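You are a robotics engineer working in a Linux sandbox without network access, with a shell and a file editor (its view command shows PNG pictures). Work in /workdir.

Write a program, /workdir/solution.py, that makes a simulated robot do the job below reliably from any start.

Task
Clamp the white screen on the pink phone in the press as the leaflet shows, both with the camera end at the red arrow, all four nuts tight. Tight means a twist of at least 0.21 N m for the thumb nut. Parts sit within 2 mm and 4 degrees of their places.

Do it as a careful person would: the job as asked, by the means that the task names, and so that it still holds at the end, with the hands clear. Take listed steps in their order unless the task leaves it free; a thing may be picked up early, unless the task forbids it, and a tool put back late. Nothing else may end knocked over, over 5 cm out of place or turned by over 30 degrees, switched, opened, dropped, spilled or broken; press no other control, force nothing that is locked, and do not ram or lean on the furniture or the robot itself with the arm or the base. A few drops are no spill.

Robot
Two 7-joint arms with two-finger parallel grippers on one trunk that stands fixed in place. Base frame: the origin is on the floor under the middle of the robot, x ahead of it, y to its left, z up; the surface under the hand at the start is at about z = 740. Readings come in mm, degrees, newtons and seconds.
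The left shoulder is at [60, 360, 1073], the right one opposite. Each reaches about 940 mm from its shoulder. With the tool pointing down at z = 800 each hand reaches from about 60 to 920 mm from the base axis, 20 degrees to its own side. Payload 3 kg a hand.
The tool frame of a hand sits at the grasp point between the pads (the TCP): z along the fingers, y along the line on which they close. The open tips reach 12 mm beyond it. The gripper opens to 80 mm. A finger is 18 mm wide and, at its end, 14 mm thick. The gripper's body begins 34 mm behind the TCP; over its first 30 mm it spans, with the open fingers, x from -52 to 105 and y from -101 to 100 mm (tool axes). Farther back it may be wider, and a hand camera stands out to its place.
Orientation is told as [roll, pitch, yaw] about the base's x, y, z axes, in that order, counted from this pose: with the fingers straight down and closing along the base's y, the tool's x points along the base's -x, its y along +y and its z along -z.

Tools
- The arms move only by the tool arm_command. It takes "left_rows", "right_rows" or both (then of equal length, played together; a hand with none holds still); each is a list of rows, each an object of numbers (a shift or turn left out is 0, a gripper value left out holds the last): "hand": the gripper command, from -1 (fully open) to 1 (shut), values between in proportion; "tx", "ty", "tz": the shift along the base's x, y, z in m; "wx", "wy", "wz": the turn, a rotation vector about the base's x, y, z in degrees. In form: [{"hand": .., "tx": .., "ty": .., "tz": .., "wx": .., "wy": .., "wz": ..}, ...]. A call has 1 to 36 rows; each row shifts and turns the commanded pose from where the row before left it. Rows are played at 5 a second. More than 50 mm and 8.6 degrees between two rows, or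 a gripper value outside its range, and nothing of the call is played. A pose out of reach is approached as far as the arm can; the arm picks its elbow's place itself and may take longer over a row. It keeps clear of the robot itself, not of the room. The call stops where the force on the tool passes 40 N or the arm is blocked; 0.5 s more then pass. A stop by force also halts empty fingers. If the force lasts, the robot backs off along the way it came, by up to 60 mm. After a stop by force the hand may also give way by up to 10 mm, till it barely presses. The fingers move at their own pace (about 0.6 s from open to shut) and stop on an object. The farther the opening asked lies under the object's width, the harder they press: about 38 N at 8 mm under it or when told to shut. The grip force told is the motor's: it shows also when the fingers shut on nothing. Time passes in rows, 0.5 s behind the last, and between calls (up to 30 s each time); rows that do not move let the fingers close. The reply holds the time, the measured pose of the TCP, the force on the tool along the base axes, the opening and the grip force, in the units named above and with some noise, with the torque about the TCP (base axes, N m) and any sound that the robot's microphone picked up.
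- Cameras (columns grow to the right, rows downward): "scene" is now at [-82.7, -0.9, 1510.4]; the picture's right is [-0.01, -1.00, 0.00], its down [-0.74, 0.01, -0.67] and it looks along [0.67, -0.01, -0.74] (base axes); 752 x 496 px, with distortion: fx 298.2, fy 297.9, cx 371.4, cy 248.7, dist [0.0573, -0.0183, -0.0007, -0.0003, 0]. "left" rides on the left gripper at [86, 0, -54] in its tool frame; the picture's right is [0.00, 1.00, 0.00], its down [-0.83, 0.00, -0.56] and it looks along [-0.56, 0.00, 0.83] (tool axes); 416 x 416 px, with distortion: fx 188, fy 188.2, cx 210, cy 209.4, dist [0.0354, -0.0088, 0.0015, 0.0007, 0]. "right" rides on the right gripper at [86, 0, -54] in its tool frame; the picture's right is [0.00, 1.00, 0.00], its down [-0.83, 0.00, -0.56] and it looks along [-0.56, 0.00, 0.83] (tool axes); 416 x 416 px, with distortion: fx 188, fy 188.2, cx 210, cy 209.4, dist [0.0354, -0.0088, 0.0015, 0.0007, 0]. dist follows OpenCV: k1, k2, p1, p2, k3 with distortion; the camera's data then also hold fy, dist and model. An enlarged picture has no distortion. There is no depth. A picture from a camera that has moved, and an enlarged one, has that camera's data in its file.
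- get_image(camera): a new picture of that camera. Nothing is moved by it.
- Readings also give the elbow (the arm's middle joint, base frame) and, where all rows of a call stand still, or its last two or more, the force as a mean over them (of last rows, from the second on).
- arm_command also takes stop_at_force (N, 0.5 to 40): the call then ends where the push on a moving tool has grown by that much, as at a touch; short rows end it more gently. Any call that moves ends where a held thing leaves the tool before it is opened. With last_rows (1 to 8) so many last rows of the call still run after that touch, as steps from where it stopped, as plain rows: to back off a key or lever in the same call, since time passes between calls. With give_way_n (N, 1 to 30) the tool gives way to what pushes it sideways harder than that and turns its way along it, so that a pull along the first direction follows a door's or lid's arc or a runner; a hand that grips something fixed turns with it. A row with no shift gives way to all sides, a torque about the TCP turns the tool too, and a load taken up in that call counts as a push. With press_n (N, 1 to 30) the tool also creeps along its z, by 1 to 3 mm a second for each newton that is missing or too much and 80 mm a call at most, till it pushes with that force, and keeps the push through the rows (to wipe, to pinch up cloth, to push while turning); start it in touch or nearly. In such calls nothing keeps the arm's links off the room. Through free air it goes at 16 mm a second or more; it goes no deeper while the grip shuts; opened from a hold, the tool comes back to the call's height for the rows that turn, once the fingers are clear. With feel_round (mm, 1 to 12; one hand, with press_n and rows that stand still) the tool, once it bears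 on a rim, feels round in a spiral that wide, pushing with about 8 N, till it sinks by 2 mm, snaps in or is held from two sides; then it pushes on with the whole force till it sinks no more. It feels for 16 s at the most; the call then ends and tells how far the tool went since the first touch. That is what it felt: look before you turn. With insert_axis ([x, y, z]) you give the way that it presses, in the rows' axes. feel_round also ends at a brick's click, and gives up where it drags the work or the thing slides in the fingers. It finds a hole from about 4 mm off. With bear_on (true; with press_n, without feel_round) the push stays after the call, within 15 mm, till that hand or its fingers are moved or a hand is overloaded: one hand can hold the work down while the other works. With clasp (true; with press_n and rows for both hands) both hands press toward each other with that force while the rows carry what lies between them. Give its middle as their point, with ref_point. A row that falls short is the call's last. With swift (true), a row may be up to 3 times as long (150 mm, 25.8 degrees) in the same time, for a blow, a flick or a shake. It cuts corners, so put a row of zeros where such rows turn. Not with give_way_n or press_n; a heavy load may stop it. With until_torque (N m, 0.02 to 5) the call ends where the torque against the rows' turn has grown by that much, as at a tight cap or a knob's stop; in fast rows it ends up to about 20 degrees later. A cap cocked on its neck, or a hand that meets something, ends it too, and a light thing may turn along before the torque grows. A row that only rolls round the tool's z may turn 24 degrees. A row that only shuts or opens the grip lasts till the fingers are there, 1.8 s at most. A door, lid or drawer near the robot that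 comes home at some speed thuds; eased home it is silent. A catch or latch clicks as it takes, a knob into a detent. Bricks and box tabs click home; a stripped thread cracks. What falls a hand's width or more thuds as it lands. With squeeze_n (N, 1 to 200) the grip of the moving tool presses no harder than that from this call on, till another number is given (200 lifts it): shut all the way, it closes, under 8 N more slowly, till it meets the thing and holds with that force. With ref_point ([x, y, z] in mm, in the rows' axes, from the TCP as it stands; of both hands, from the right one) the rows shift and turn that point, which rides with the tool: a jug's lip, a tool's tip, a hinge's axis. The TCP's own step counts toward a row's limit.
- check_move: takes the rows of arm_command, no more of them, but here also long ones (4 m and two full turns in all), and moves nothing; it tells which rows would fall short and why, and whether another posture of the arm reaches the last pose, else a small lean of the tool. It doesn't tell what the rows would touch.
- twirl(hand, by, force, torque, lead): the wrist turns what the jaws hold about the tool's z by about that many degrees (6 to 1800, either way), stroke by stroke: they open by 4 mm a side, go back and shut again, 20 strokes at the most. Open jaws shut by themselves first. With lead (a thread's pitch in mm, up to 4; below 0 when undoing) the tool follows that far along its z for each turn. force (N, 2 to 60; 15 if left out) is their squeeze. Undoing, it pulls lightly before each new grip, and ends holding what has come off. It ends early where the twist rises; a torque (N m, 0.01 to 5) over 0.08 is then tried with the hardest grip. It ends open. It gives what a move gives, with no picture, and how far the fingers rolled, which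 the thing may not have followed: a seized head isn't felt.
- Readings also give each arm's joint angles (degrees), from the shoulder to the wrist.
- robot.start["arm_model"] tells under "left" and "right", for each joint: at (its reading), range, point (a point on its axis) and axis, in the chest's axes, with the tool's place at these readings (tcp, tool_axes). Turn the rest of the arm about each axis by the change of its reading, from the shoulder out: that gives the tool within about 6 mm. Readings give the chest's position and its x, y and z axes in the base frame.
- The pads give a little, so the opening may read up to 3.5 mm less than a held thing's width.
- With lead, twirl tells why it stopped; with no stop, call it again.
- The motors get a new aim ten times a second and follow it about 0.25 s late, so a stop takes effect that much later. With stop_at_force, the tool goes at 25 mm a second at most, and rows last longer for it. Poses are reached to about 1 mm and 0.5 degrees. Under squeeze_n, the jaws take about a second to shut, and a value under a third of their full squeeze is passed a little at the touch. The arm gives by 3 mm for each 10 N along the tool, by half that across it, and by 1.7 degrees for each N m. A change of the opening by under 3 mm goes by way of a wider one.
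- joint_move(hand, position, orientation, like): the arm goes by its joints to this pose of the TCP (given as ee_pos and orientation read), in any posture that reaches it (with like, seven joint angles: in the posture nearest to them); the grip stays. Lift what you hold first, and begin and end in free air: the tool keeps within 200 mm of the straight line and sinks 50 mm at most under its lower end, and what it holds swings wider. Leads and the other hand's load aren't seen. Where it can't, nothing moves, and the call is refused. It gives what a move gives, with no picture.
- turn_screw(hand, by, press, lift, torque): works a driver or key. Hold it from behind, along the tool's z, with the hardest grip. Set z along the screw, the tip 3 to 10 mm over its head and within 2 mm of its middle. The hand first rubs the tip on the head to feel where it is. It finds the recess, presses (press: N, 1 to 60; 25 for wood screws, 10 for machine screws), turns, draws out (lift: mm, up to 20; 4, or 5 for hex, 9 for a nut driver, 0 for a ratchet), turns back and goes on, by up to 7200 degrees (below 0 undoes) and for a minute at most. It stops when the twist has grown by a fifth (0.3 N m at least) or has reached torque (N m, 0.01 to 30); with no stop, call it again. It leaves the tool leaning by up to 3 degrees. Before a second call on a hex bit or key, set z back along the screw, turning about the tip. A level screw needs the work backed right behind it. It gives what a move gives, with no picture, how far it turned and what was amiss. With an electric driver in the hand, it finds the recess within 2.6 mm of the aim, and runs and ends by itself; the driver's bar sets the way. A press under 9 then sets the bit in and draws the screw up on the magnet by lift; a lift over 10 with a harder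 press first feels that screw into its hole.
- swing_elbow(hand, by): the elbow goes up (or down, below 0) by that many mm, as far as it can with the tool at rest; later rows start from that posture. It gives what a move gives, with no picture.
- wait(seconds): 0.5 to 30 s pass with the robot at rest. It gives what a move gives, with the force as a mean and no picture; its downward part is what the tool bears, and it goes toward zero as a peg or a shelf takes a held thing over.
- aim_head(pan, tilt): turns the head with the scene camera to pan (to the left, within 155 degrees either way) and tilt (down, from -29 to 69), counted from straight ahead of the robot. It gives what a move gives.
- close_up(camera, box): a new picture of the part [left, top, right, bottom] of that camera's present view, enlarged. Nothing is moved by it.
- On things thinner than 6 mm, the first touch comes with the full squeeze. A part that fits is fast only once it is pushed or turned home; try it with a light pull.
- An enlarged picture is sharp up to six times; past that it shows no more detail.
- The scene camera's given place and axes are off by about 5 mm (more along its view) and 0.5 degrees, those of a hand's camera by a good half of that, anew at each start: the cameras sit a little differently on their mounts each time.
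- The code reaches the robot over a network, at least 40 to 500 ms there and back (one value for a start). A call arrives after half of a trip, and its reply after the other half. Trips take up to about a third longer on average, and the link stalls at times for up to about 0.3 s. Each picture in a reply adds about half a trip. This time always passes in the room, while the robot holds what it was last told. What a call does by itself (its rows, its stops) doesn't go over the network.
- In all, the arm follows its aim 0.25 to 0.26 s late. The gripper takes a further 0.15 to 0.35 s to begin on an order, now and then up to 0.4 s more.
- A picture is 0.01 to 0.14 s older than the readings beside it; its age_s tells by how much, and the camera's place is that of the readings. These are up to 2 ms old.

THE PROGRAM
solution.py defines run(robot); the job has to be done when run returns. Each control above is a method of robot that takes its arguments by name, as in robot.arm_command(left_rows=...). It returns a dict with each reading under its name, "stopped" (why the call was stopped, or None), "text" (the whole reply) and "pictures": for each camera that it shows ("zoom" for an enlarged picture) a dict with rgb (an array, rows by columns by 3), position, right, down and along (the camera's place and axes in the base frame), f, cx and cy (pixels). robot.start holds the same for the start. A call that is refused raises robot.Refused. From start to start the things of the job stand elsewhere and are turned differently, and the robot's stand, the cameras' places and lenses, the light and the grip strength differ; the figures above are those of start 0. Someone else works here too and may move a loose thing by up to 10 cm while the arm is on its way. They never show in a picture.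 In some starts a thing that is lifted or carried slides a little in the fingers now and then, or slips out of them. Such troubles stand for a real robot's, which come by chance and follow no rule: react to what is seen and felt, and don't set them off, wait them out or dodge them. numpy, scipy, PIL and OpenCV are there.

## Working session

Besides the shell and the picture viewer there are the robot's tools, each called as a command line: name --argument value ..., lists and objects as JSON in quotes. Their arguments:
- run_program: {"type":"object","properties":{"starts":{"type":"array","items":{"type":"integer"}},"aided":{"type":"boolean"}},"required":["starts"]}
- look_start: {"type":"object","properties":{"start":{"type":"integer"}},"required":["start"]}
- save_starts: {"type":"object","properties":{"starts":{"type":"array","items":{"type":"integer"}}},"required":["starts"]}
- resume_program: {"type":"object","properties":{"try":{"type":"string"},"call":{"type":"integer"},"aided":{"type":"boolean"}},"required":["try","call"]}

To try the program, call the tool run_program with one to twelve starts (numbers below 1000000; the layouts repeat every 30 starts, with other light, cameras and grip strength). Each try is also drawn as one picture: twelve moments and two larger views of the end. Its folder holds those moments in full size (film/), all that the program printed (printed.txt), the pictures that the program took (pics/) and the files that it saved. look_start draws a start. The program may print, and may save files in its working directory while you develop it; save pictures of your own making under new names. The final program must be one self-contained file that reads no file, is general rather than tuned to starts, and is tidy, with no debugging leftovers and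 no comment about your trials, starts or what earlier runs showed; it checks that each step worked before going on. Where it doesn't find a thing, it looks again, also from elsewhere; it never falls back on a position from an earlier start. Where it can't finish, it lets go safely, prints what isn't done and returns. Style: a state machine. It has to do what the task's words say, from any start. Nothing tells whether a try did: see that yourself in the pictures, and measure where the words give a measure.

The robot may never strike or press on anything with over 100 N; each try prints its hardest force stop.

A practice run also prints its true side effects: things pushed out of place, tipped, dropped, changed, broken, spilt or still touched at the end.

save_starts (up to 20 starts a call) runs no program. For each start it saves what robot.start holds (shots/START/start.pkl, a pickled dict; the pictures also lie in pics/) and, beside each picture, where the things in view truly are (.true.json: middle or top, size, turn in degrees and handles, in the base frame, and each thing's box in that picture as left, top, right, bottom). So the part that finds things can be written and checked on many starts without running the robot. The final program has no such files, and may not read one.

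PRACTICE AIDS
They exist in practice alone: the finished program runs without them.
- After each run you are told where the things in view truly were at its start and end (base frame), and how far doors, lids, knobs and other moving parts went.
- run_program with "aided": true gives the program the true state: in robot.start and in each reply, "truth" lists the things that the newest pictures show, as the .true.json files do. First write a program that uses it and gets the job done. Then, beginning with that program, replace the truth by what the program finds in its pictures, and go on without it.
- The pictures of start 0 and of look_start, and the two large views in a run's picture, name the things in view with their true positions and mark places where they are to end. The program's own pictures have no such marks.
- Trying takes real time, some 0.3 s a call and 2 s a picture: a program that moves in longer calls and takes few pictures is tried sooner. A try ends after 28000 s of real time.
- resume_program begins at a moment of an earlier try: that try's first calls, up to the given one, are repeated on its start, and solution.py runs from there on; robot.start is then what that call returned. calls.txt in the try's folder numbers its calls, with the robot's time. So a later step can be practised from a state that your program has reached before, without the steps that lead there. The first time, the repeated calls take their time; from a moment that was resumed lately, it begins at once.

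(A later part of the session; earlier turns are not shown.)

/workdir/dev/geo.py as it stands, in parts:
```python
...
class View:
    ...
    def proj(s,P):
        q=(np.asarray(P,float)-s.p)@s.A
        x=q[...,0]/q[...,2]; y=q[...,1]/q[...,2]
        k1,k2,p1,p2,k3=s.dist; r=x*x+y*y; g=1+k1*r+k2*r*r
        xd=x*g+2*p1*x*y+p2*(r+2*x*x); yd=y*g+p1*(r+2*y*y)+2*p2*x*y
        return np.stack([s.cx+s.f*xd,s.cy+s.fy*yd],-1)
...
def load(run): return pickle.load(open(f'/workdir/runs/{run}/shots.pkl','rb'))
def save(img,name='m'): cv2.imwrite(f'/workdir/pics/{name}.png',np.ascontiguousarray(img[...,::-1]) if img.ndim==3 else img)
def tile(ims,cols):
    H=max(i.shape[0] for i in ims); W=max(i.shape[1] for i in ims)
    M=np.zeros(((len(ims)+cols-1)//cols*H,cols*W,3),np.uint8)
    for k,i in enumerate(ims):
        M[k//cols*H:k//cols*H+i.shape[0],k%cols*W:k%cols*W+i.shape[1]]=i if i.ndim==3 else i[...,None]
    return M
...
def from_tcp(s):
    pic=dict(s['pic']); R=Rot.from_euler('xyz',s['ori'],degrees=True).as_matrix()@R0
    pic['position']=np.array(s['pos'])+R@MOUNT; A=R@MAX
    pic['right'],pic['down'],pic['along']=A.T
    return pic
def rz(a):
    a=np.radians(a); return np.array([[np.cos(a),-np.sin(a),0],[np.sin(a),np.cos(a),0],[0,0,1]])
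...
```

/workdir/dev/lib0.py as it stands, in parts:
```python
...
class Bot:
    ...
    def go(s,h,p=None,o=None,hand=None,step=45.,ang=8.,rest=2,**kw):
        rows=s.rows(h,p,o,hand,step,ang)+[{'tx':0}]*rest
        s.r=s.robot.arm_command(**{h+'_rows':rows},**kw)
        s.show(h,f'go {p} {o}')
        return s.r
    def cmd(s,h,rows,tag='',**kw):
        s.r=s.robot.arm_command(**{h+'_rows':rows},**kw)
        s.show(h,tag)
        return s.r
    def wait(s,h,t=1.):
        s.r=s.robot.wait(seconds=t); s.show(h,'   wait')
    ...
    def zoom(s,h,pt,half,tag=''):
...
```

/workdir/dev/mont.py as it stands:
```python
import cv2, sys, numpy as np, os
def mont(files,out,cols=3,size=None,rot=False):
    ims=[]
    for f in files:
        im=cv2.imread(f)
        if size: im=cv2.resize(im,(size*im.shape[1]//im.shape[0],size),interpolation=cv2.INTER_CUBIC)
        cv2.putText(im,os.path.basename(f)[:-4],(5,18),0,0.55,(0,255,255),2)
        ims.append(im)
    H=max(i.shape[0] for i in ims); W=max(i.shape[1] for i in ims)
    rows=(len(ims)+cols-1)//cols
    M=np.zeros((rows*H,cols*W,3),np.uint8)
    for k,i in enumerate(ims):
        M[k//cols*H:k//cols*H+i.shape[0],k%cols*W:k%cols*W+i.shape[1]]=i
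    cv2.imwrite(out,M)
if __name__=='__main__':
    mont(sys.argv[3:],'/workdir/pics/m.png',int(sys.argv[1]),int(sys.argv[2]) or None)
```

View /workdir/pics/m.png

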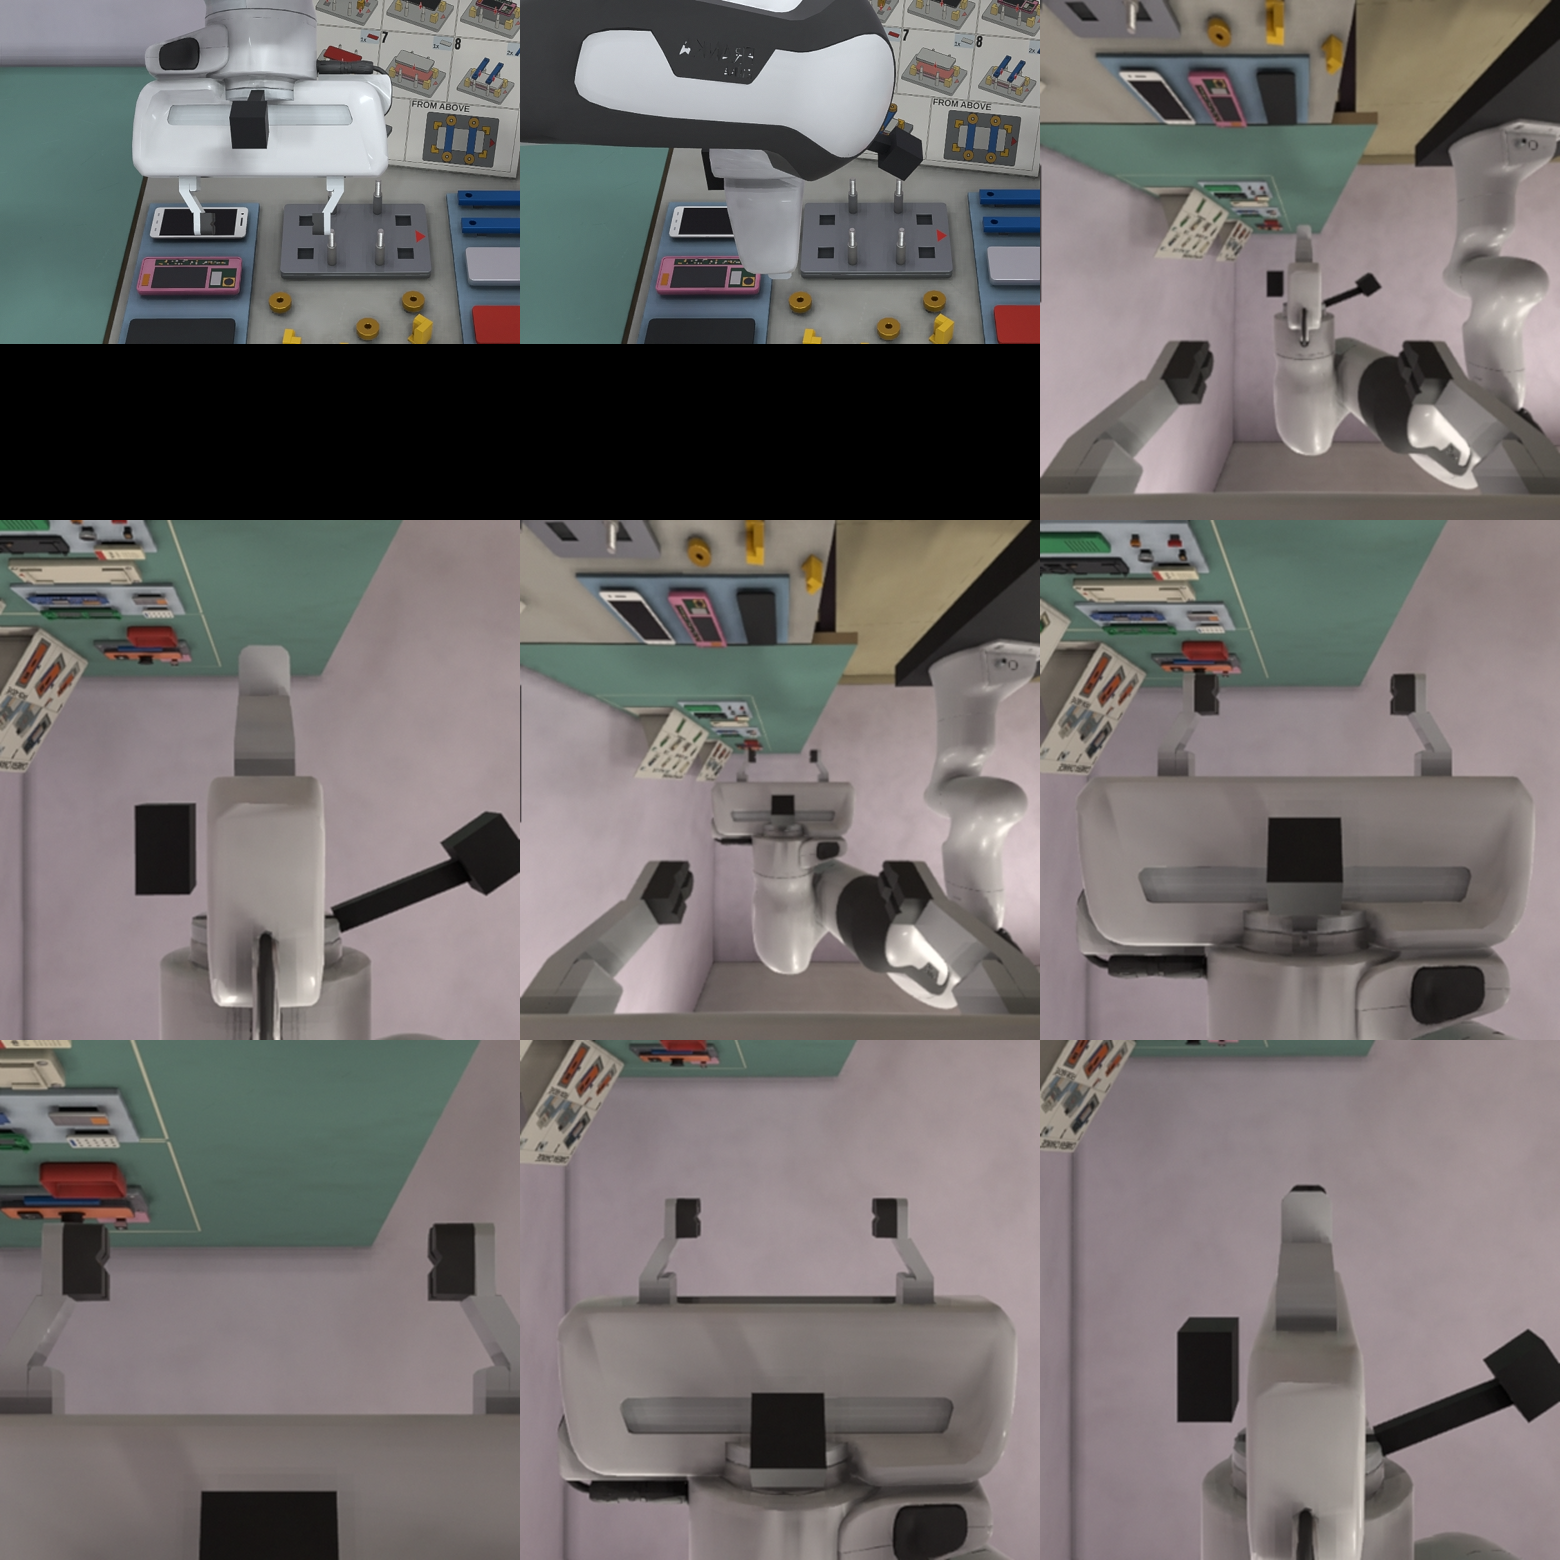

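View /workdir/pics/m2.png

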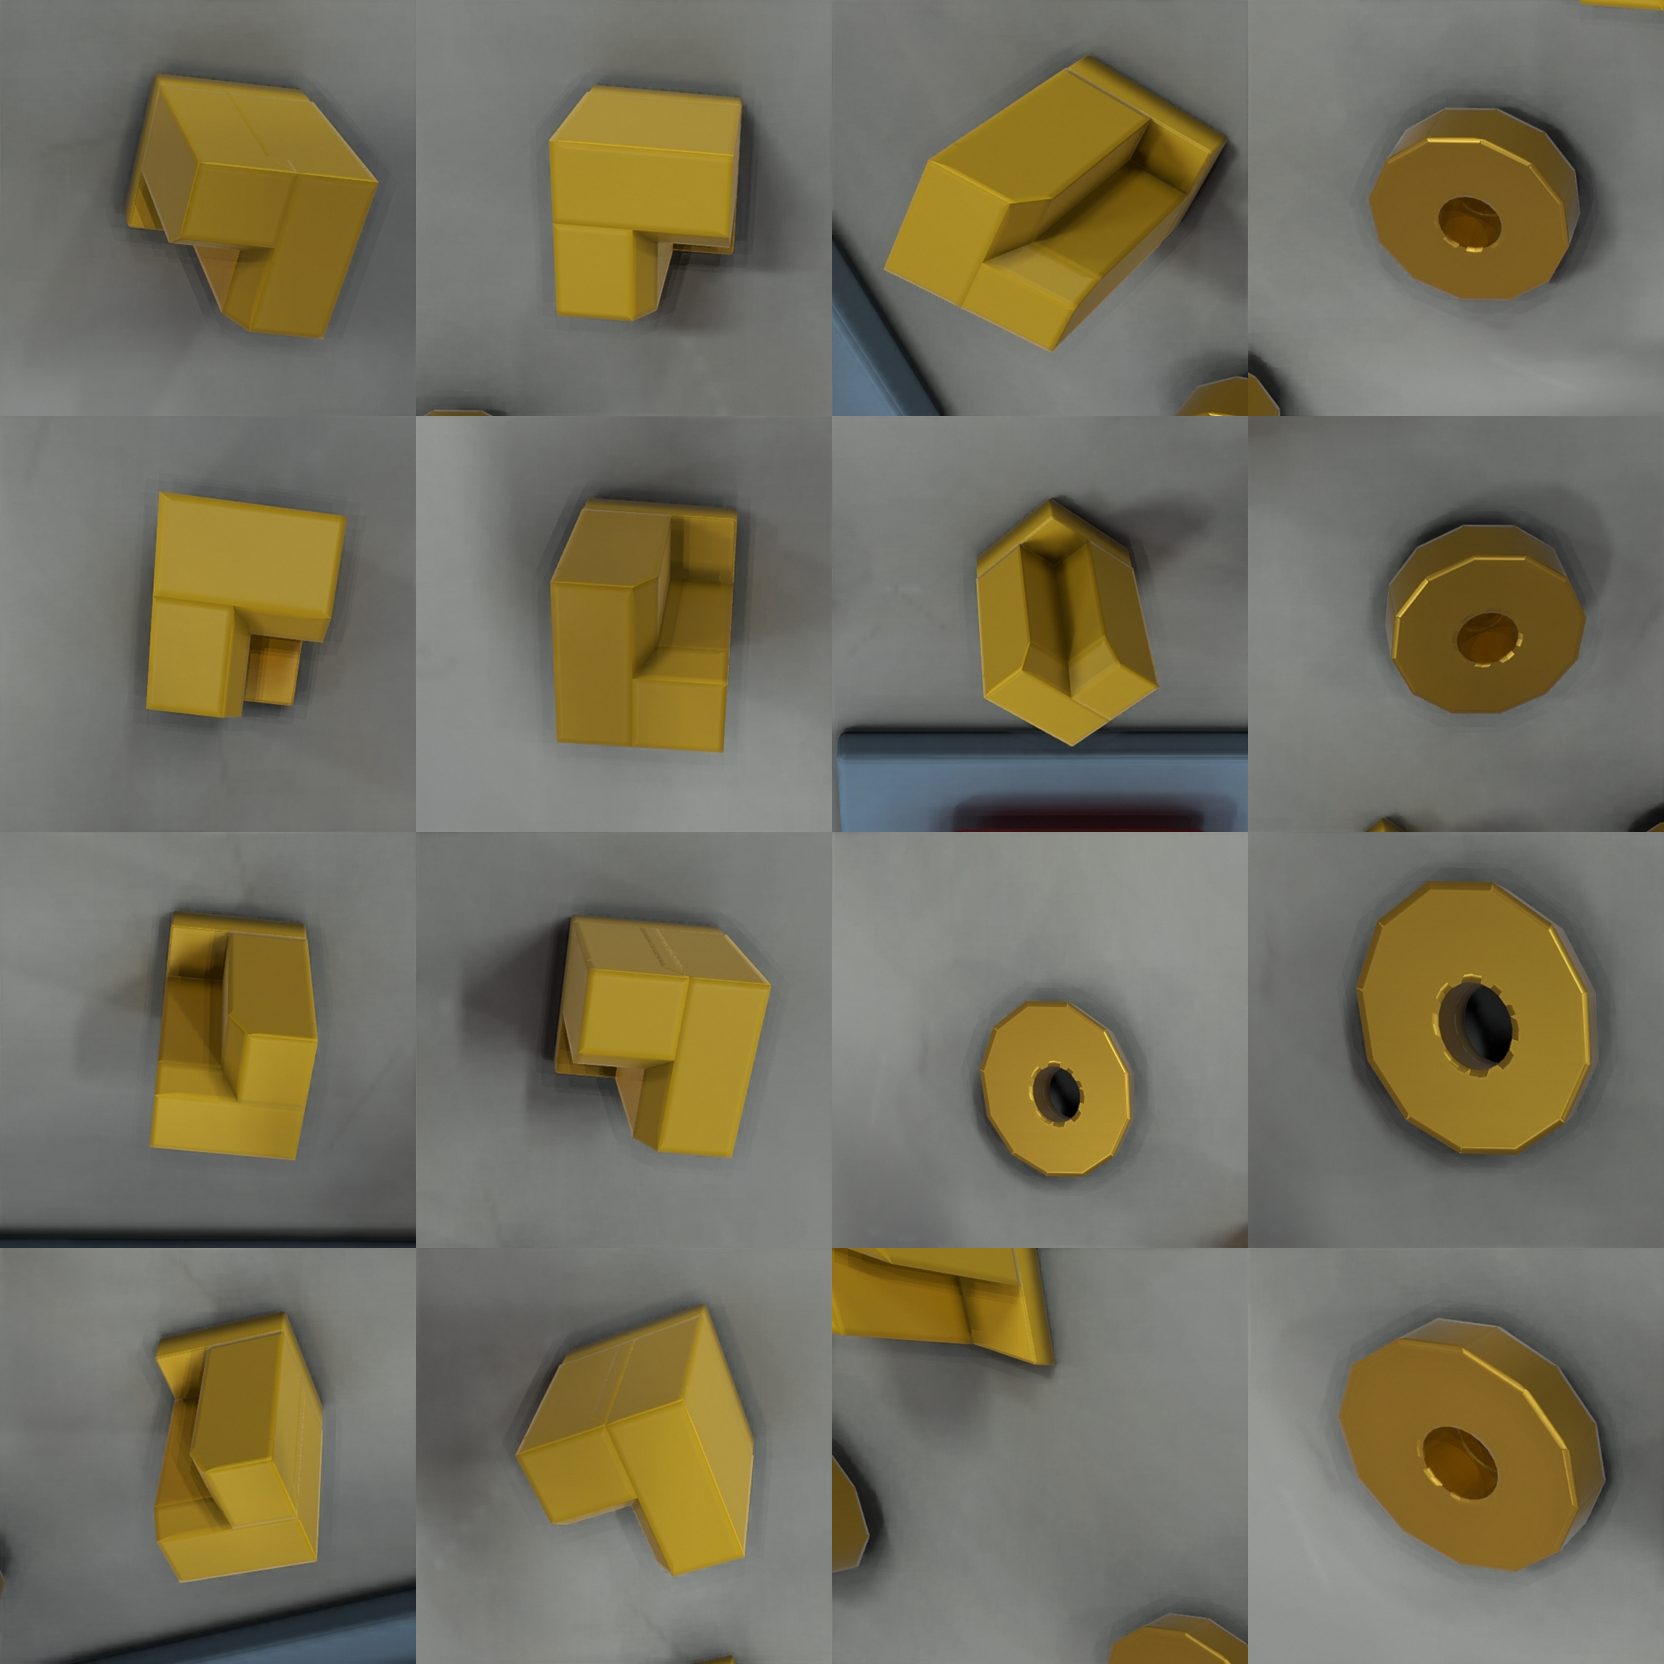

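```bash
cd /workdir/dev; cat >> geo.py <<'E'
def box(x0,x1,y0,y1,z0,z1): return np.array([[x,y,z] for x in(x0,x1) for y in(y0,y1) for z in(z0,z1)],float)
def silhouette(v,pieces,step=1.5,hide=()):
    hulls=[]
    for W in pieces:
        uv=v.proj(W); idx=cv2.convexHull(uv.astype(np.float32),returnPoints=False)[:,0]
        hulls.append((idx,uv[idx]))
    out=[]
    for k,(W,(idx,uv)) in enumerate(zip(pieces,hulls)):
        c=uv.mean(0)
        for i,j in zip(idx,np.roll(idx,-1)):
            L=np.linalg.norm(W[j]-W[i]); n=int(L/step)
            if n<1: continue
            for a in (np.arange(n)+.5)/n:
                if min(a,1-a)*L<1: continue
                q=v.proj(W[i]*(1-a)+W[j]*a); t=v.proj(W[j])-v.proj(W[i]); t/=np.linalg.norm(t); nn=np.array([t[1],-t[0]]); nn*=np.sign(nn@(q-c))
                if any(cv2.pointPolygonTest(h[1].astype(np.float32),tuple(q+nn*1.5),False)>=0 for m,h in enumerate(hulls) if m!=k): continue
                out.append((k,i,j,a,q,nn))
    return out
def search(img,uv,n,reach,sign,minmag=4):
    t=np.stack([n[:,1],-n[:,0]],1)
    k=np.arange(-reach,reach+.01,.25)
    pts=uv[:,None,None]+k[None,:,None,None]*n[:,None,None]+np.array([-1,0,1.])[None,None,:,None]*t[:,None,None]
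    pr=map_coordinates(img,[pts[...,1],pts[...,0]],order=1,cval=np.nan).mean(2)
    g=(pr[:,4:]-pr[:,:-4]); g=np.abs(g) if sign==0 else g*sign
    g=np.nan_to_num(g,nan=-1)
    i=np.clip(g.argmax(1),1,g.shape[1]-2); r=np.arange(len(i))
    a,b,c=g[r,i-1],g[r,i],g[r,i+1]
    off=k[i+2]+.25*np.clip(0.5*(a-c)/np.minimum(a-2*b+c,-1e-6),-1,1)
    ok=(b>minmag)&np.isfinite(pr).all(1)
    return uv+off[:,None]*n,ok
E
cat > fit2.py <<'E'
from geo import *
S=[s for s in load('005_start0') if s['tag']=='stop']
d=np.array([-2.45,1.8,-2.45,-0.3,-0.21,0.03])
def stop(g):
    h,fh,w,ch,cz,H,ff=g   # half, foot height, wall, chamfer, chamfer height, height, foot half
    A=np.array([[x,y,z] for y in(-h,h) for x,z in[(h,fh),(h,H),(h-w+ch,H),(h-w,H-cz),(h-w,fh)]])
    return [box(-ff,ff,-ff,ff,0.7,fh),A,A[:,[1,0,2]]]
C=[[532,54,84],[512,1,175],[551,-94,-130]]
g0=[10,6,11.5,2.5,6,31,10]
import itertools
V=[];G=[];I=[]
for s in S:
    for k,c in enumerate(C):
        if s['c'][:2]==c[:2]:
            v=View(from_tcp(s),d); uv=v.proj([c[0],c[1],755])
            if not(60<uv[0]<356 and 60<uv[1]<356): continue
            f=v.rgb.astype(float); V.append(v); G.append(gaussian_filter((f[...,0]+f[...,1])/2-f[...,2],1)); I.append(k)
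x=np.array(g0+sum(C,[])+[740.],float)
def pieces(x,k):
    c=x[7+3*k:10+3*k]; return [p@rz(c[2]).T+[c[0],c[1],x[16]] for p in stop(x[:7])]
for reach in (20,12,6,4,4):
    obs=[]
    for v,g,k in zip(V,G,I):
        o=silhouette(v,pieces(x,k)); uv=np.array([a[4] for a in o]); n=np.array([a[5] for a in o])
        q,ok=search(g,uv,n,reach,-1); obs.append((o,q,n,ok))
    def res(x):
        out=[]
        for v,k,(o,q,n,ok) in zip(V,I,obs):
            W=pieces(x,k); P=np.array([W[a[0]][a[1]]*(1-a[3])+W[a[0]][a[2]]*a[3] for a in o])
            out.append((((v.proj(P)-q)*n).sum(1)*np.linalg.norm(P-v.p,axis=1)/v.f)[ok])
        return np.concatenate(out+[(x[:7]-g0)*(3 if reach>12 else .05),(x[16:]-740)*.1])
    x=least_squares(res,x,loss='soft_l1',f_scale=.15).x; print(x.round(2).tolist(),np.median(abs(res(x))))
ims=[]
for v,k,(o,q,n,ok) in zip(V,I,obs):
    im=v.rgb.copy()
    for a in silhouette(v,pieces(x,k)): cv2.circle(im,tuple(np.round(a[4]).astype(int)),1,(255,0,0),-1)
    for W in pieces(x,k):
        for p in v.proj(W): cv2.circle(im,tuple(np.round(p).astype(int)),2,(0,0,255),-1)
    ims.append(im)
save(tile(ims[:9],3))
E
python3 fit2.py
```

```text
[9.95, 5.65, 11.5, 2.14, 6.01, 31.14, 9.84, 531.96, 53.91, 84.0, 512.14, 1.03, 176.13, 551.15, -93.86, -131.57, 739.99] 0.1741445099781017
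[9.94, 5.05, 11.48, 2.01, 7.08, 31.13, 9.88, 531.95, 53.85, 84.06, 512.15, 1.0, 176.05, 551.13, -93.63, -130.51, 740.1] 0.17432581684060816
[9.93, 5.1, 11.48, 2.43, 1.89, 31.19, 9.86, 531.93, 53.87, 84.06, 512.15, 1.01, 176.11, 551.13, -93.56, -129.95, 740.07] 0.166461066760556
[9.93, 5.13, 11.48, 2.52, 1.45, 31.21, 9.86, 531.93, 53.89, 84.04, 512.16, 1.01, 176.1, 551.14, -93.57, -129.91, 740.03] 0.16282542705165337
[9.93, 5.15, 11.47, 5.29, 1.44, 31.22, 9.86, 531.93, 53.9, 84.02, 512.16, 1.01, 176.1, 551.14, -93.57, -129.91, 740.02] 0.15946369616883865
```

View /workdir/pics/m.png

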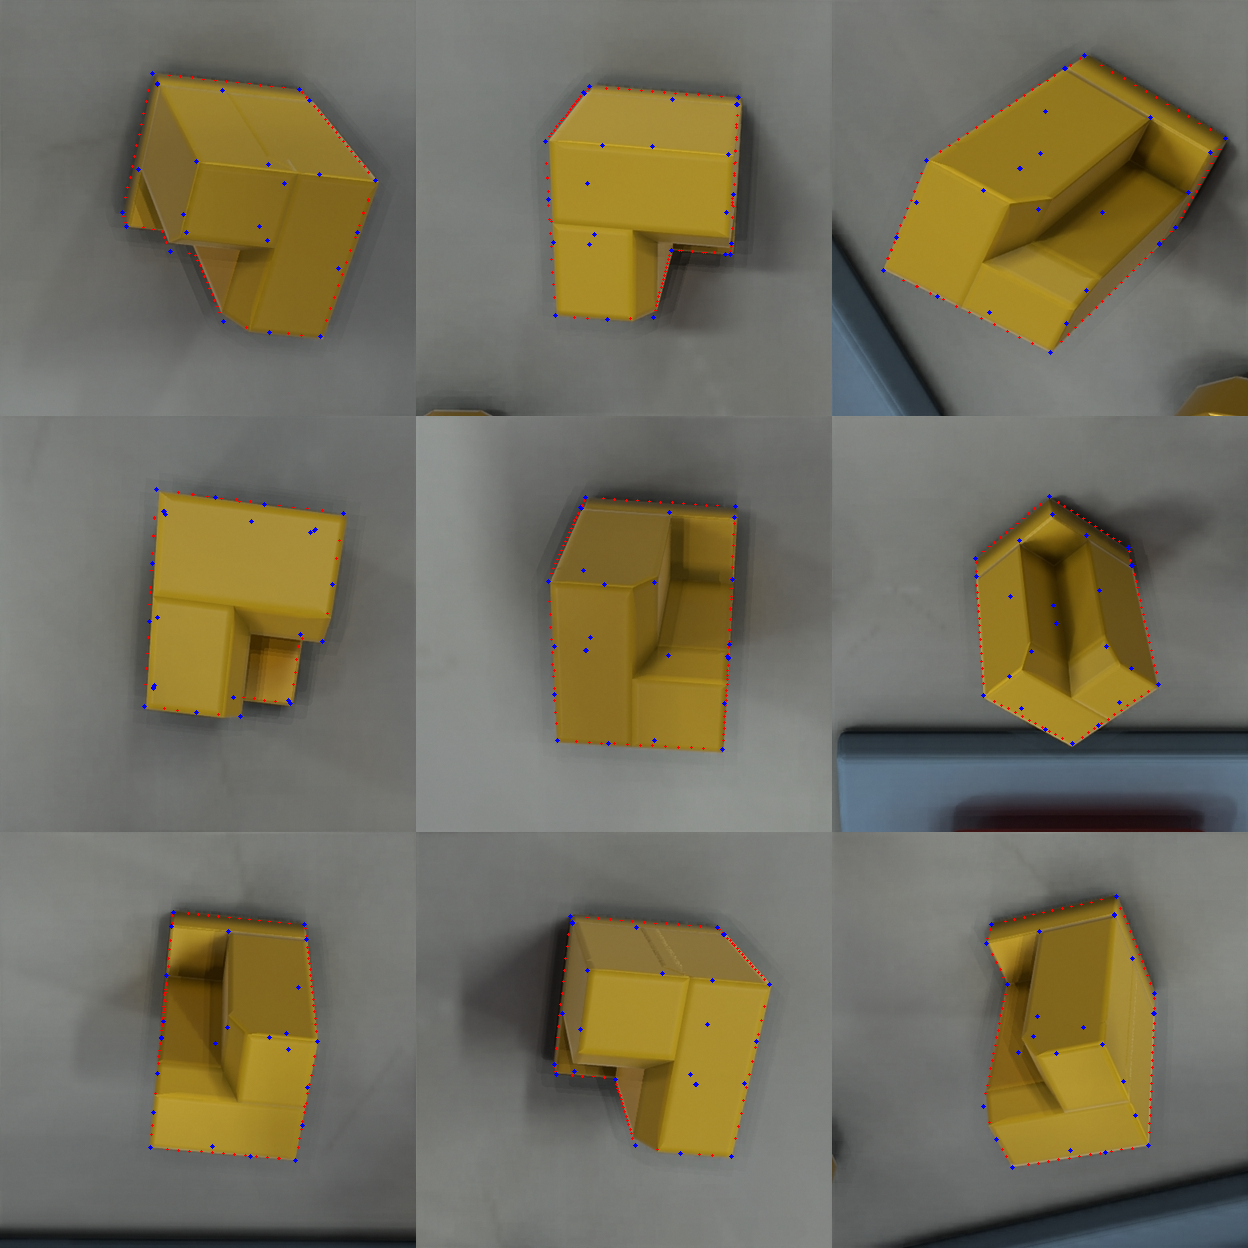

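```bash
cd /workdir; cat dev/lib0.py > solution.py; cat >> solution.py <<'E'
def run(robot):
    b=Bot(robot); h='left'
    b.go('right',[580,-400,1071])
    b.go(h,[532,54,820],[0,0,-96],hand=0.1)
    Z={'tx':0}
    for d in [0,0,.2,.2,.2,.2,-.2,-.2,-.2,-.2,1,1,-1,-1,.5,-.5,0,0]:
        b.cmd(h,[{'tx':d/1000}],f'dx {d}')
    for d in [.3,.3,.3,-.3,-.3,-.3]:
        b.cmd(h,[{'tz':d/1000}],f'dz {d}')
    b.go(h,[531.93,53.9,790],[0,0,-96]);b.go(h,[531.93,53.9,790],[0,0,-96])
    b.go(h,[531.93,53.9,770],[0,0,-96],step=10);b.go(h,[531.93,53.9,770],[0,0,-96])
    b.zoom(h,[532,54,760],30,'pre')
    b.cmd(h,[{'hand':1}],'shut'); print(b.r['text'])
    b.wait(h)
    b.zoom(h,[532,54,760],30,'held')
    b.go(h,[531.93,53.9,860],[0,0,-96])
    # hand yaw - stop yaw = -180 ; place at hand yaw -90 -> stop yaw 90 = base yaw + 180 -> socket (-,-)
    T=np.array([715.05-31,-20.2+64,0])
    b.go(h,T+[0,0,860],[0,0,-90])
    b.go(h,T+[0,0,790],[0,0,-90]); b.go(h,T+[0,0,790],[0,0,-90])
    b.zoom(h,T+[0,0,775],35,'above')
    for k in range(14):
        b.cmd(h,[{'tz':-.001}],'down')
        if b.r[h+'_force'][2]>8: break
    print(b.r['text'])
    b.zoom(h,T+[0,0,765],35,'in')
    b.cmd(h,[{'hand':0.3}],'open')
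    b.go(h,T+[0,0,850],[0,0,-90])
    b.zoom(h,T+[0,0,765],35,'after')
    b.save()
E
```

```text
(no output)
```

run_program --starts '[0]' --aided true

```text
start 0: the program ran to its end; ended at 48 s after 52 calls; force stops 0; side effects: none; picture: runs/006_start0/film.png
truly, at the start (base frame, mm): corner stop middle [532.0, 54.0, 755.0], turned 84.0 degrees; corner stop middle [551.0, -94.0, 755.0], turned -130.0 degrees; corner stop middle [461.0, 97.0, 755.0], turned 145.0 degrees; corner stop middle [512.0, 1.0, 755.0], turned 175.0 degrees; black rubber pad middle [540.0, 185.0, 757.0], turned -90.0 degrees; pink phone body middle [640.0, 185.0, 759.0], turned -90.0 degrees; white phone screen middle [740.0, 185.0, 756.0], turned -90.0 degrees; red rubber pad middle [559.0, -220.0, 757.0], turned -91.0 degrees; pressure plate middle [654.0, -221.0, 760.0], turned -91.0 degrees; clamp bar middle [729.0, -222.0, 760.0], turned -91.0 degrees; clamp bar middle [784.0, -222.0, 760.0], turned -91.0 degrees; thumb nut middle [603.0, 73.0, 747.0], turned 0.0 degrees; thumb nut middle [561.0, -33.0, 747.0], turned 164.0 degrees; thumb nut middle [482.0, -101.0, 747.0], turned 77.0 degrees; thumb nut middle [604.0, -89.0, 747.0], turned -59.0 degrees; phone parts board middle [640.0, 185.0, 747.0], turned -90.0 degrees
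truly, at the end (base frame, mm): corner stop middle [684.0, 44.0, 764.0], turned 90.0 degrees; corner stop middle [551.0, -94.0, 755.0], turned -130.0 degrees; corner stop middle [461.0, 97.0, 755.0], turned 145.0 degrees; corner stop middle [512.0, 1.0, 755.0], turned 175.0 degrees; black rubber pad middle [540.0, 185.0, 757.0], turned -90.0 degrees; pink phone body middle [640.0, 185.0, 759.0], turned -90.0 degrees; white phone screen middle [740.0, 185.0, 756.0], turned -90.0 degrees; red rubber pad middle [559.0, -220.0, 757.0], turned -91.0 degrees; pressure plate middle [654.0, -221.0, 760.0], turned -91.0 degrees; clamp bar middle [729.0, -222.0, 760.0], turned -91.0 degrees; clamp bar middle [784.0, -222.0, 760.0], turned -91.0 degrees; thumb nut middle [603.0, 73.0, 747.0], turned 0.0 degrees; thumb nut middle [561.0, -33.0, 747.0], turned 164.0 degrees; thumb nut middle [482.0, -101.0, 747.0], turned 77.0 degrees; thumb nut middle [604.0, -89.0, 747.0], turned -59.0 degrees; press base middle [715.0, -20.0, 775.0], turned -90.0 degrees
 49.7, 14.8, 88.3, -16.1, 44.3, -54.0] stop None
down -> t 39.4 [684.3, 43.0, 787.8] [-0.2, 0.0, -89.9] F [0.4, 0.3, -0.5] T [0.01, -0.01, -0.02] w 19.4 38.2 J [14.5, 49.8, 14.8, 88.2, -16.2, 44.2, -54.0] stop None
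down -> t 40.1 [684.4, 41.8, 786.4] [-0.2, 0.0, -89.9] F [0.2, 0.2, 0.5] T [-0.01, -0.05, -0.03] w 19.4 38.0 J [14.6, 50.0, 14.8, 88.1, -16.2, 44.2, -53.9] stop None
down -> t 40.9 [684.2, 41.9, 785.5] [-0.2, 0.0, -89.9] F [0.0, 0.5, 0.4] T [0.01, -0.02, -0.02] w 19.4 38.5 J [14.6, 50.1, 14.7, 88.0, -16.2, 44.1, -53.9] stop None
down -> t 41.7 [684.4, 42.0, 785.2] [-0.2, 0.0, -89.9] F [-1.1, -0.2, 1.6] T [-0.01, -0.03, 0.03] w 19.4 38.2 J [14.6, 50.2, 14.7, 88.0, -16.2, 44.1, -53.9] stop None
down -> t 42.5 [684.5, 42.1, 785.1] [-0.3, 0.0, -90.0] F [-2.6, 1.8, 3.0] T [0.0, 0.05, -0.06] w 19.4 38.1 J [14.6, 50.3, 14.8, 87.8, -16.2, 44.3, -54.1] stop None
down -> t 43.2 [684.4, 42.1, 785.1] [-0.2, 0.0, -90.0] F [-1.7, 1.4, 3.8] T [0.02, 0.02, -0.01] w 19.4 37.8 J [14.6, 50.2, 14.8, 88.0, -16.2, 44.1, -54.0] stop None
down -> t 44.0 [684.6, 42.1, 785.0] [-0.3, 0.0, -90.0] F [-3.6, 2.1, 7.7] T [0.0, 0.07, -0.02] w 19.4 38.1 J [14.6, 50.3, 14.8, 87.7, -16.2, 44.3, -54.1] stop None
down -> t 44.8 [684.4, 42.2, 785.0] [-0.2, 0.0, -90.0] F [-3.4, 1.6, 8.1] T [-0.02, 0.06, -0.06] w 19.4 38.4 J [14.6, 50.3, 14.8, 87.9, -16.2, 44.1, -54.0] stop None
t: 44.8
left_ee_pos: [684.4, 42.2, 785.0]
left_orientation: [-0.2, 0.0, -90.0]
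left_force: [-3.4, 1.6, 8.1]
left_ft_torque: [-0.02, 0.06, -0.06]
left_width: 19.4
left_grasp_force: 38.4
left_joint angles: [14.6, 50.3, 14.8, 87.9, -16.2, 44.1, -54.0]
left_elbow: [338.7, 267.1, 1214.2]
right_ee_pos: [581.9, -399.2, 1071.5]
right_orientation: [0.0, 0.0, 0.0]
right_force: [0.7, 0.1, 0.3]
right_ft_torque: [0.01, -0.02, -0.01]
right_width: 80.2
right_grasp_force: 0.1
right_joint angles: [-0.6, -4.0, -3.6, 123.3, -0.3, 60.7, -4.0]
right_elbow: [119.5, -366.6, 1390.9]
left joints allow a turn about the tool's z of: [170.0, -200.0]
chest position: [-0.5, -0.1, 1073.1]
chest axes: [[1.0, 0.0, 0.0003], [0.0, 1.0, 0.0], [-0.0003, 0.0, 1.0]]
head pan, tilt: [-0.6, 47.8]
open -> t 46.8 [684.4, 42.5, 784.9] [-0.3, 0.0, -89.9] F [-0.6, 0.1, -0.6] T [-0.03, 0.01, 0.04] w 28.2 0.1 J [14.6, 50.2, 14.7, 88.0, -16.2, 44.2, -53.9] stop None
go [684.05  43.8  850.  ] [0, 0, -90] -> t 48.2 [684.9, 43.1, 845.7] [0.3, 0.0, -90.4] F [-0.6, 0.4, -0.1] T [-0.02, 0.02, 0.0] w 28.2 0.0 J [13.4, 43.6, 16.2, 90.1, -15.1, 48.3, -54.9] stop None
```

```bash
cd /workdir; grep -- '->' runs/006_start0/printed.txt | cut -d'J' -f1;  python3 dev/mont.py 3 520 $(ls runs/006_start0/pics/*zoom.png)
```

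```text
go [580, -400, 1071] None -> t 1.8 [581.7, -398.9, 1071.4] [0.0, 0.0, 0.0] F [-0.1, 0.2, 0.4] T [-0.04, 0.01, 0.0] w 80.2 0.1 
go [532, 54, 820] [0, 0, -96] -> t 5.2 [532.0, 54.4, 819.1] [0.0, -0.1, -96.0] F [0.0, -1.1, 0.0] T [0.0, -0.02, -0.02] w 36.3 0.1 
dx 0 -> t 5.9 [532.0, 54.5, 819.1] [0.0, -0.1, -96.0] F [1.1, 0.6, 0.5] T [-0.02, -0.01, -0.01] w 36.3 0.0 
dx 0 -> t 6.7 [532.0, 54.5, 819.1] [0.0, -0.1, -96.0] F [-0.8, 0.1, 0.3] T [0.01, 0.03, 0.0] w 36.3 0.0 
dx 0.2 -> t 7.5 [533.1, 54.5, 819.3] [0.0, -0.1, -96.0] F [0.0, 0.3, 0.2] T [0.06, -0.04, 0.02] w 36.3 0.1 
dx 0.2 -> t 8.2 [533.1, 54.5, 819.2] [0.0, -0.1, -96.0] F [0.1, 0.2, 0.0] T [-0.04, 0.02, -0.02] w 36.3 0.0 
dx 0.2 -> t 9.0 [533.1, 54.5, 819.2] [0.0, -0.1, -96.0] F [0.5, -0.4, 0.0] T [-0.03, 0.0, 0.0] w 36.3 0.1 
dx 0.2 -> t 9.8 [533.1, 54.5, 819.2] [0.0, -0.1, -96.0] F [0.6, 0.1, -0.6] T [-0.01, 0.0, -0.03] w 36.3 0.1 
dx -0.2 -> t 10.6 [533.1, 54.5, 819.2] [0.0, -0.1, -96.0] F [-0.9, -0.3, -0.9] T [0.0, -0.02, -0.03] w 36.3 0.1 
dx -0.2 -> t 11.3 [532.8, 54.6, 820.3] [0.0, -0.1, -96.0] F [0.2, 0.4, 0.2] T [-0.01, 0.0, 0.04] w 36.3 0.0 
dx -0.2 -> t 12.1 [532.9, 54.6, 820.3] [0.0, -0.1, -96.0] F [-0.7, 0.0, 0.2] T [-0.02, 0.03, 0.03] w 36.3 0.1 
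dx -0.2 -> t 12.9 [531.9, 54.6, 820.2] [0.0, -0.1, -96.0] F [0.2, -0.5, -0.4] T [-0.02, 0.02, 0.03] w 36.3 0.1 
dx 1 -> t 13.7 [533.4, 54.5, 820.2] [0.0, -0.1, -96.0] F [0.3, -0.1, 0.4] T [0.02, 0.02, 0.0] w 36.3 0.0 
dx 1 -> t 14.4 [534.5, 54.5, 820.3] [0.0, -0.1, -96.0] F [0.3, 0.3, 0.3] T [0.0, -0.01, -0.04] w 36.3 0.1 
dx -1 -> t 15.2 [533.5, 54.4, 820.5] [0.0, -0.1, -96.0] F [0.1, -1.2, 0.4] T [-0.01, 0.01, 0.03] w 36.3 0.0 
dx -1 -> t 16.0 [532.5, 54.5, 820.2] [0.0, -0.1, -96.0] F [0.3, -0.1, -0.6] T [0.0, 0.02, -0.02] w 36.3 0.1 
dx 0.5 -> t 16.8 [533.5, 54.5, 820.5] [0.0, -0.1, -96.0] F [0.8, 0.6, 0.0] T [-0.02, 0.0, 0.02] w 36.3 0.1 
dx -0.5 -> t 17.5 [532.5, 54.3, 820.4] [0.0, -0.1, -96.0] F [-0.5, 0.2, 0.2] T [0.0, -0.03, -0.01] w 36.3 0.1 
dx 0 -> t 18.3 [532.6, 54.3, 820.4] [0.0, -0.1, -96.0] F [0.6, -0.7, -0.3] T [0.0, 0.03, -0.03] w 36.3 0.0 
dx 0 -> t 19.1 [532.6, 54.3, 820.4] [0.0, -0.1, -96.0] F [-0.3, 0.2, 0.1] T [-0.01, 0.0, 0.01] w 36.3 0.1 
dz 0.3 -> t 19.9 [532.6, 54.3, 820.4] [0.0, -0.1, -96.0] F [0.7, 0.6, 0.9] T [0.04, -0.01, -0.04] w 36.3 0.0 
dz 0.3 -> t 20.6 [532.6, 54.3, 820.4] [0.0, -0.1, -96.0] F [-0.3, 0.3, -0.4] T [-0.01, 0.01, 0.02] w 36.3 0.1 
dz 0.3 -> t 21.4 [531.7, 54.8, 821.5] [0.0, -0.1, -96.0] F [-1.0, 0.0, 0.4] T [0.02, 0.01, 0.0] w 36.3 0.1 
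dz -0.3 -> t 22.2 [531.7, 54.7, 821.5] [0.0, -0.1, -96.0] F [-0.1, -0.3, 0.2] T [0.01, 0.0, -0.01] w 36.3 0.0 
dz -0.3 -> t 22.9 [532.5, 54.3, 820.3] [0.0, -0.1, -96.0] F [-0.1, -0.4, 0.4] T [-0.02, 0.01, 0.04] w 36.3 0.0 
dz -0.3 -> t 23.7 [532.5, 54.3, 820.4] [0.0, -0.1, -96.0] F [0.3, 0.8, -0.3] T [-0.02, -0.04, -0.02] w 36.3 0.1 
go [531.93, 53.9, 790] [0, 0, -96] -> t 24.9 [532.3, 53.7, 790.1] [0.0, -0.1, -96.0] F [0.5, 0.0, -0.5] T [0.03, -0.01, 0.01] w 36.3 0.0 
go [531.93, 53.9, 790] [0, 0, -96] -> t 26.1 [532.6, 53.9, 789.7] [-0.1, 0.4, -96.0] F [-0.2, 0.5, -0.1] T [0.0, -0.03, 0.02] w 36.3 0.1 
go [531.93, 53.9, 770] [0, 0, -96] -> t 27.4 [531.1, 54.0, 769.5] [0.0, -0.1, -96.0] F [0.0, -0.2, 0.5] T [0.0, 0.0, 0.0] w 36.3 0.1 
go [531.93, 53.9, 770] [0, 0, -96] -> t 28.6 [531.9, 53.4, 769.8] [0.0, -0.1, -96.0] F [0.9, -0.1, 0.0] T [0.01, -0.02, 0.0] w 36.3 0.2 
shut -> t 30.1 [531.9, 53.4, 769.8] [0.0, -0.1, -96.0] F [0.5, 0.1, -0.2] T [-0.01, 0.01, 0.02] w 19.4 38.3 
   wait -> t 31.7 [531.9, 53.4, 769.8] [0.0, -0.1, -96.0] F [0.2, -0.2, 0.6] T [0.0, 0.03, -0.04] w 19.4 38.0 
go [531.93, 53.9, 860] [0, 0, -96] -> t 33.4 [531.7, 53.3, 860.1] [0.0, -0.1, -96.0] F [1.5, -0.6, -0.5] T [0.02, 0.0, -0.02] w 19.4 37.6 
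go [684.05  43.8  860.  ] [0, 0, -90] -> t 35.2 [683.8, 43.8, 860.3] [0.3, 0.0, -89.9] F [0.7, 0.4, -0.4] T [-0.04, 0.02, 0.0] w 19.4 37.7 
go [684.05  43.8  790.  ] [0, 0, -90] -> t 36.5 [683.4, 46.4, 790.8] [-0.2, 0.0, -89.9] F [0.4, 0.7, 0.8] T [0.05, 0.0, 0.02] w 19.4 38.8 
go [684.05  43.8  790.  ] [0, 0, -90] -> t 37.7 [684.6, 42.9, 791.0] [-0.2, 0.0, -89.9] F [0.0, -0.6, -0.7] T [0.04, 0.01, 0.07] w 19.4 38.1 
down -> t 38.6 [684.7, 43.1, 788.8] [-0.2, 0.0, -89.9] F [-0.9, -0.7, 0.6] T [-0.01, -0.02, 0.02] w 19.4 38.2 
down -> t 39.4 [684.3, 43.0, 787.8] [-0.2, 0.0, -89.9] F [0.4, 0.3, -0.5] T [0.01, -0.01, -0.02] w 19.4 38.2 
down -> t 40.1 [684.4, 41.8, 786.4] [-0.2, 0.0, -89.9] F [0.2, 0.2, 0.5] T [-0.01, -0.05, -0.03] w 19.4 38.0 
down -> t 40.9 [684.2, 41.9, 785.5] [-0.2, 0.0, -89.9] F [0.0, 0.5, 0.4] T [0.01, -0.02, -0.02] w 19.4 38.5 
down -> t 41.7 [684.4, 42.0, 785.2] [-0.2, 0.0, -89.9] F [-1.1, -0.2, 1.6] T [-0.01, -0.03, 0.03] w 19.4 38.2 
down -> t 42.5 [684.5, 42.1, 785.1] [-0.3, 0.0, -90.0] F [-2.6, 1.8, 3.0] T [0.0, 0.05, -0.06] w 19.4 38.1 
down -> t 43.2 [684.4, 42.1, 785.1] [-0.2, 0.0, -90.0] F [-1.7, 1.4, 3.8] T [0.02, 0.02, -0.01] w 19.4 37.8 
down -> t 44.0 [684.6, 42.1, 785.0] [-0.3, 0.0, -90.0] F [-3.6, 2.1, 7.7] T [0.0, 0.07, -0.02] w 19.4 38.1 
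down -> t 44.8 [684.4, 42.2, 785.0] [-0.2, 0.0, -90.0] F [-3.4, 1.6, 8.1] T [-0.02, 0.06, -0.06] w 19.4 38.4 
open -> t 46.8 [684.4, 42.5, 784.9] [-0.3, 0.0, -89.9] F [-0.6, 0.1, -0.6] T [-0.03, 0.01, 0.04] w 28.2 0.1 
go [684.05  43.8  850.  ] [0, 0, -90] -> t 48.2 [684.9, 43.1, 845.7] [0.3, 0.0, -90.4] F [-0.6, 0.4, -0.1] T [-0.02, 0.02, 0.0] w 28.2 0.0 
```

View /workdir/pics/m.png

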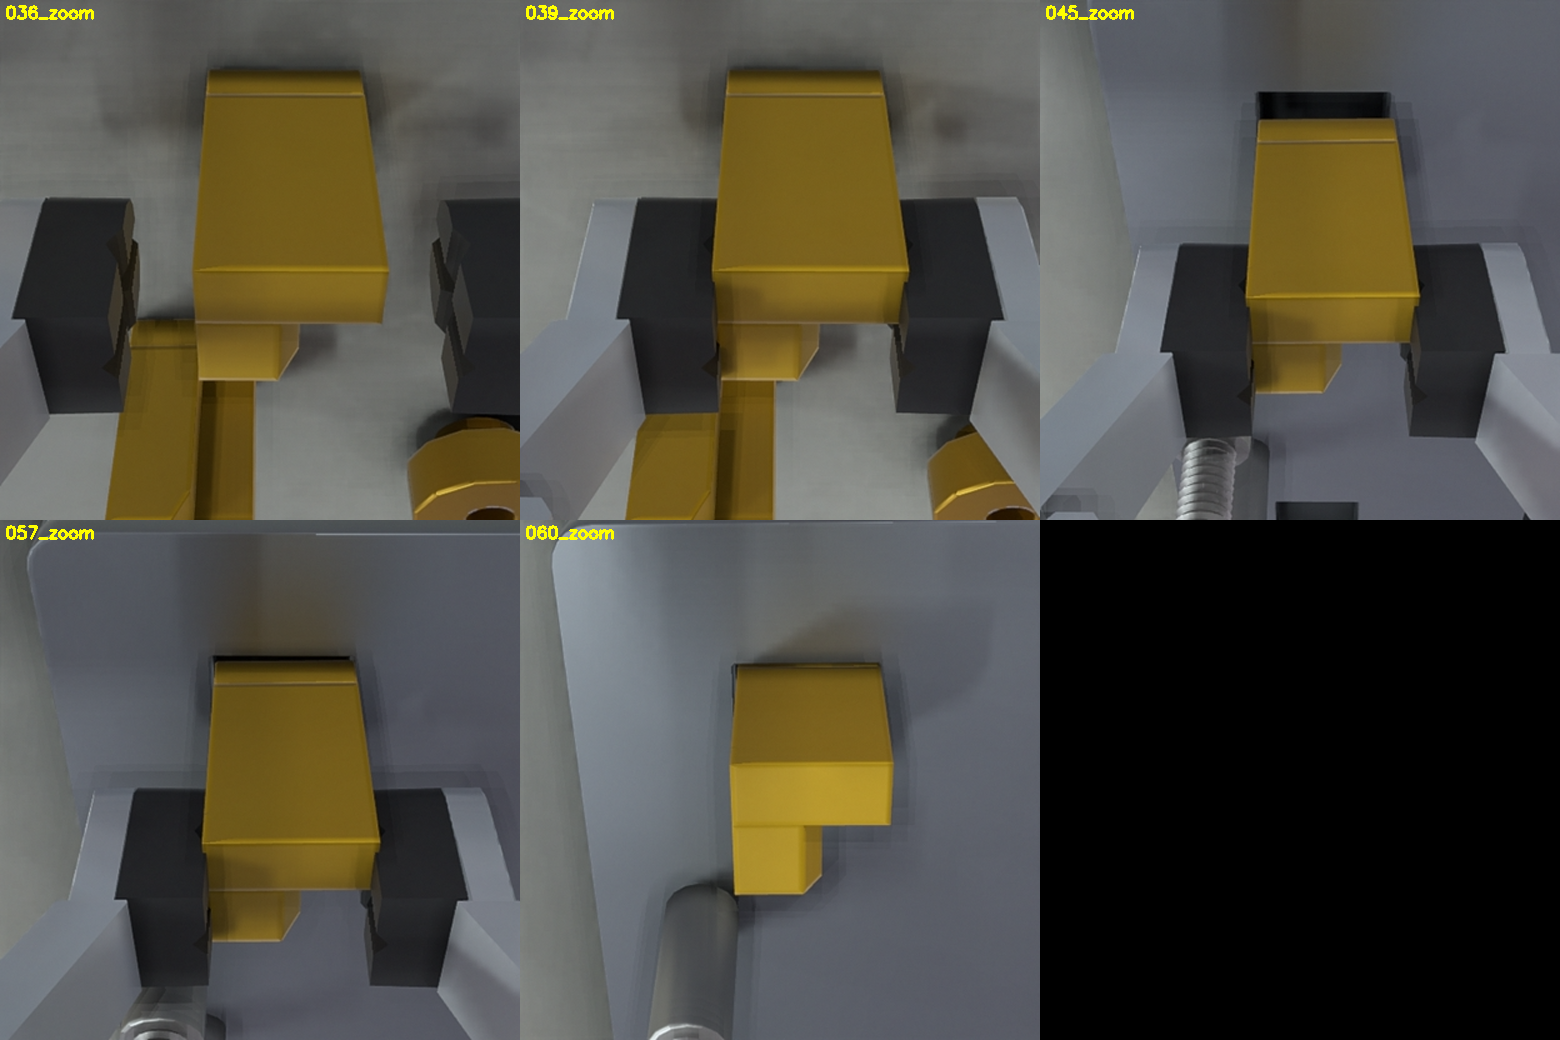

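```bash
cd /workdir; cat > solution.py <<'E'
import pickle
def run(robot):
    s=robot.start
    def rows(h,p):
        d=[(a-b)/8000 for a,b in zip(p,s[h+'_ee_pos'])]
        return [dict(tx=d[0],ty=d[1],tz=d[2])]*8
    robot.arm_command(left_rows=rows('left',[470,430,1020]),right_rows=rows('right',[470,-480,1020]))
    out=[]
    out.append(robot.get_image(camera='scene')['pictures']['scene'])
    c=out[0]; k=c['f']/298
    out.append(robot.close_up(camera='scene',box=[int(376-150*k),int(215-100*k),int(376+150*k),int(215+100*k)])['pictures']['zoom'])
    pickle.dump(out,open('shots.pkl','wb'))
E
```

```text
(no output)
```

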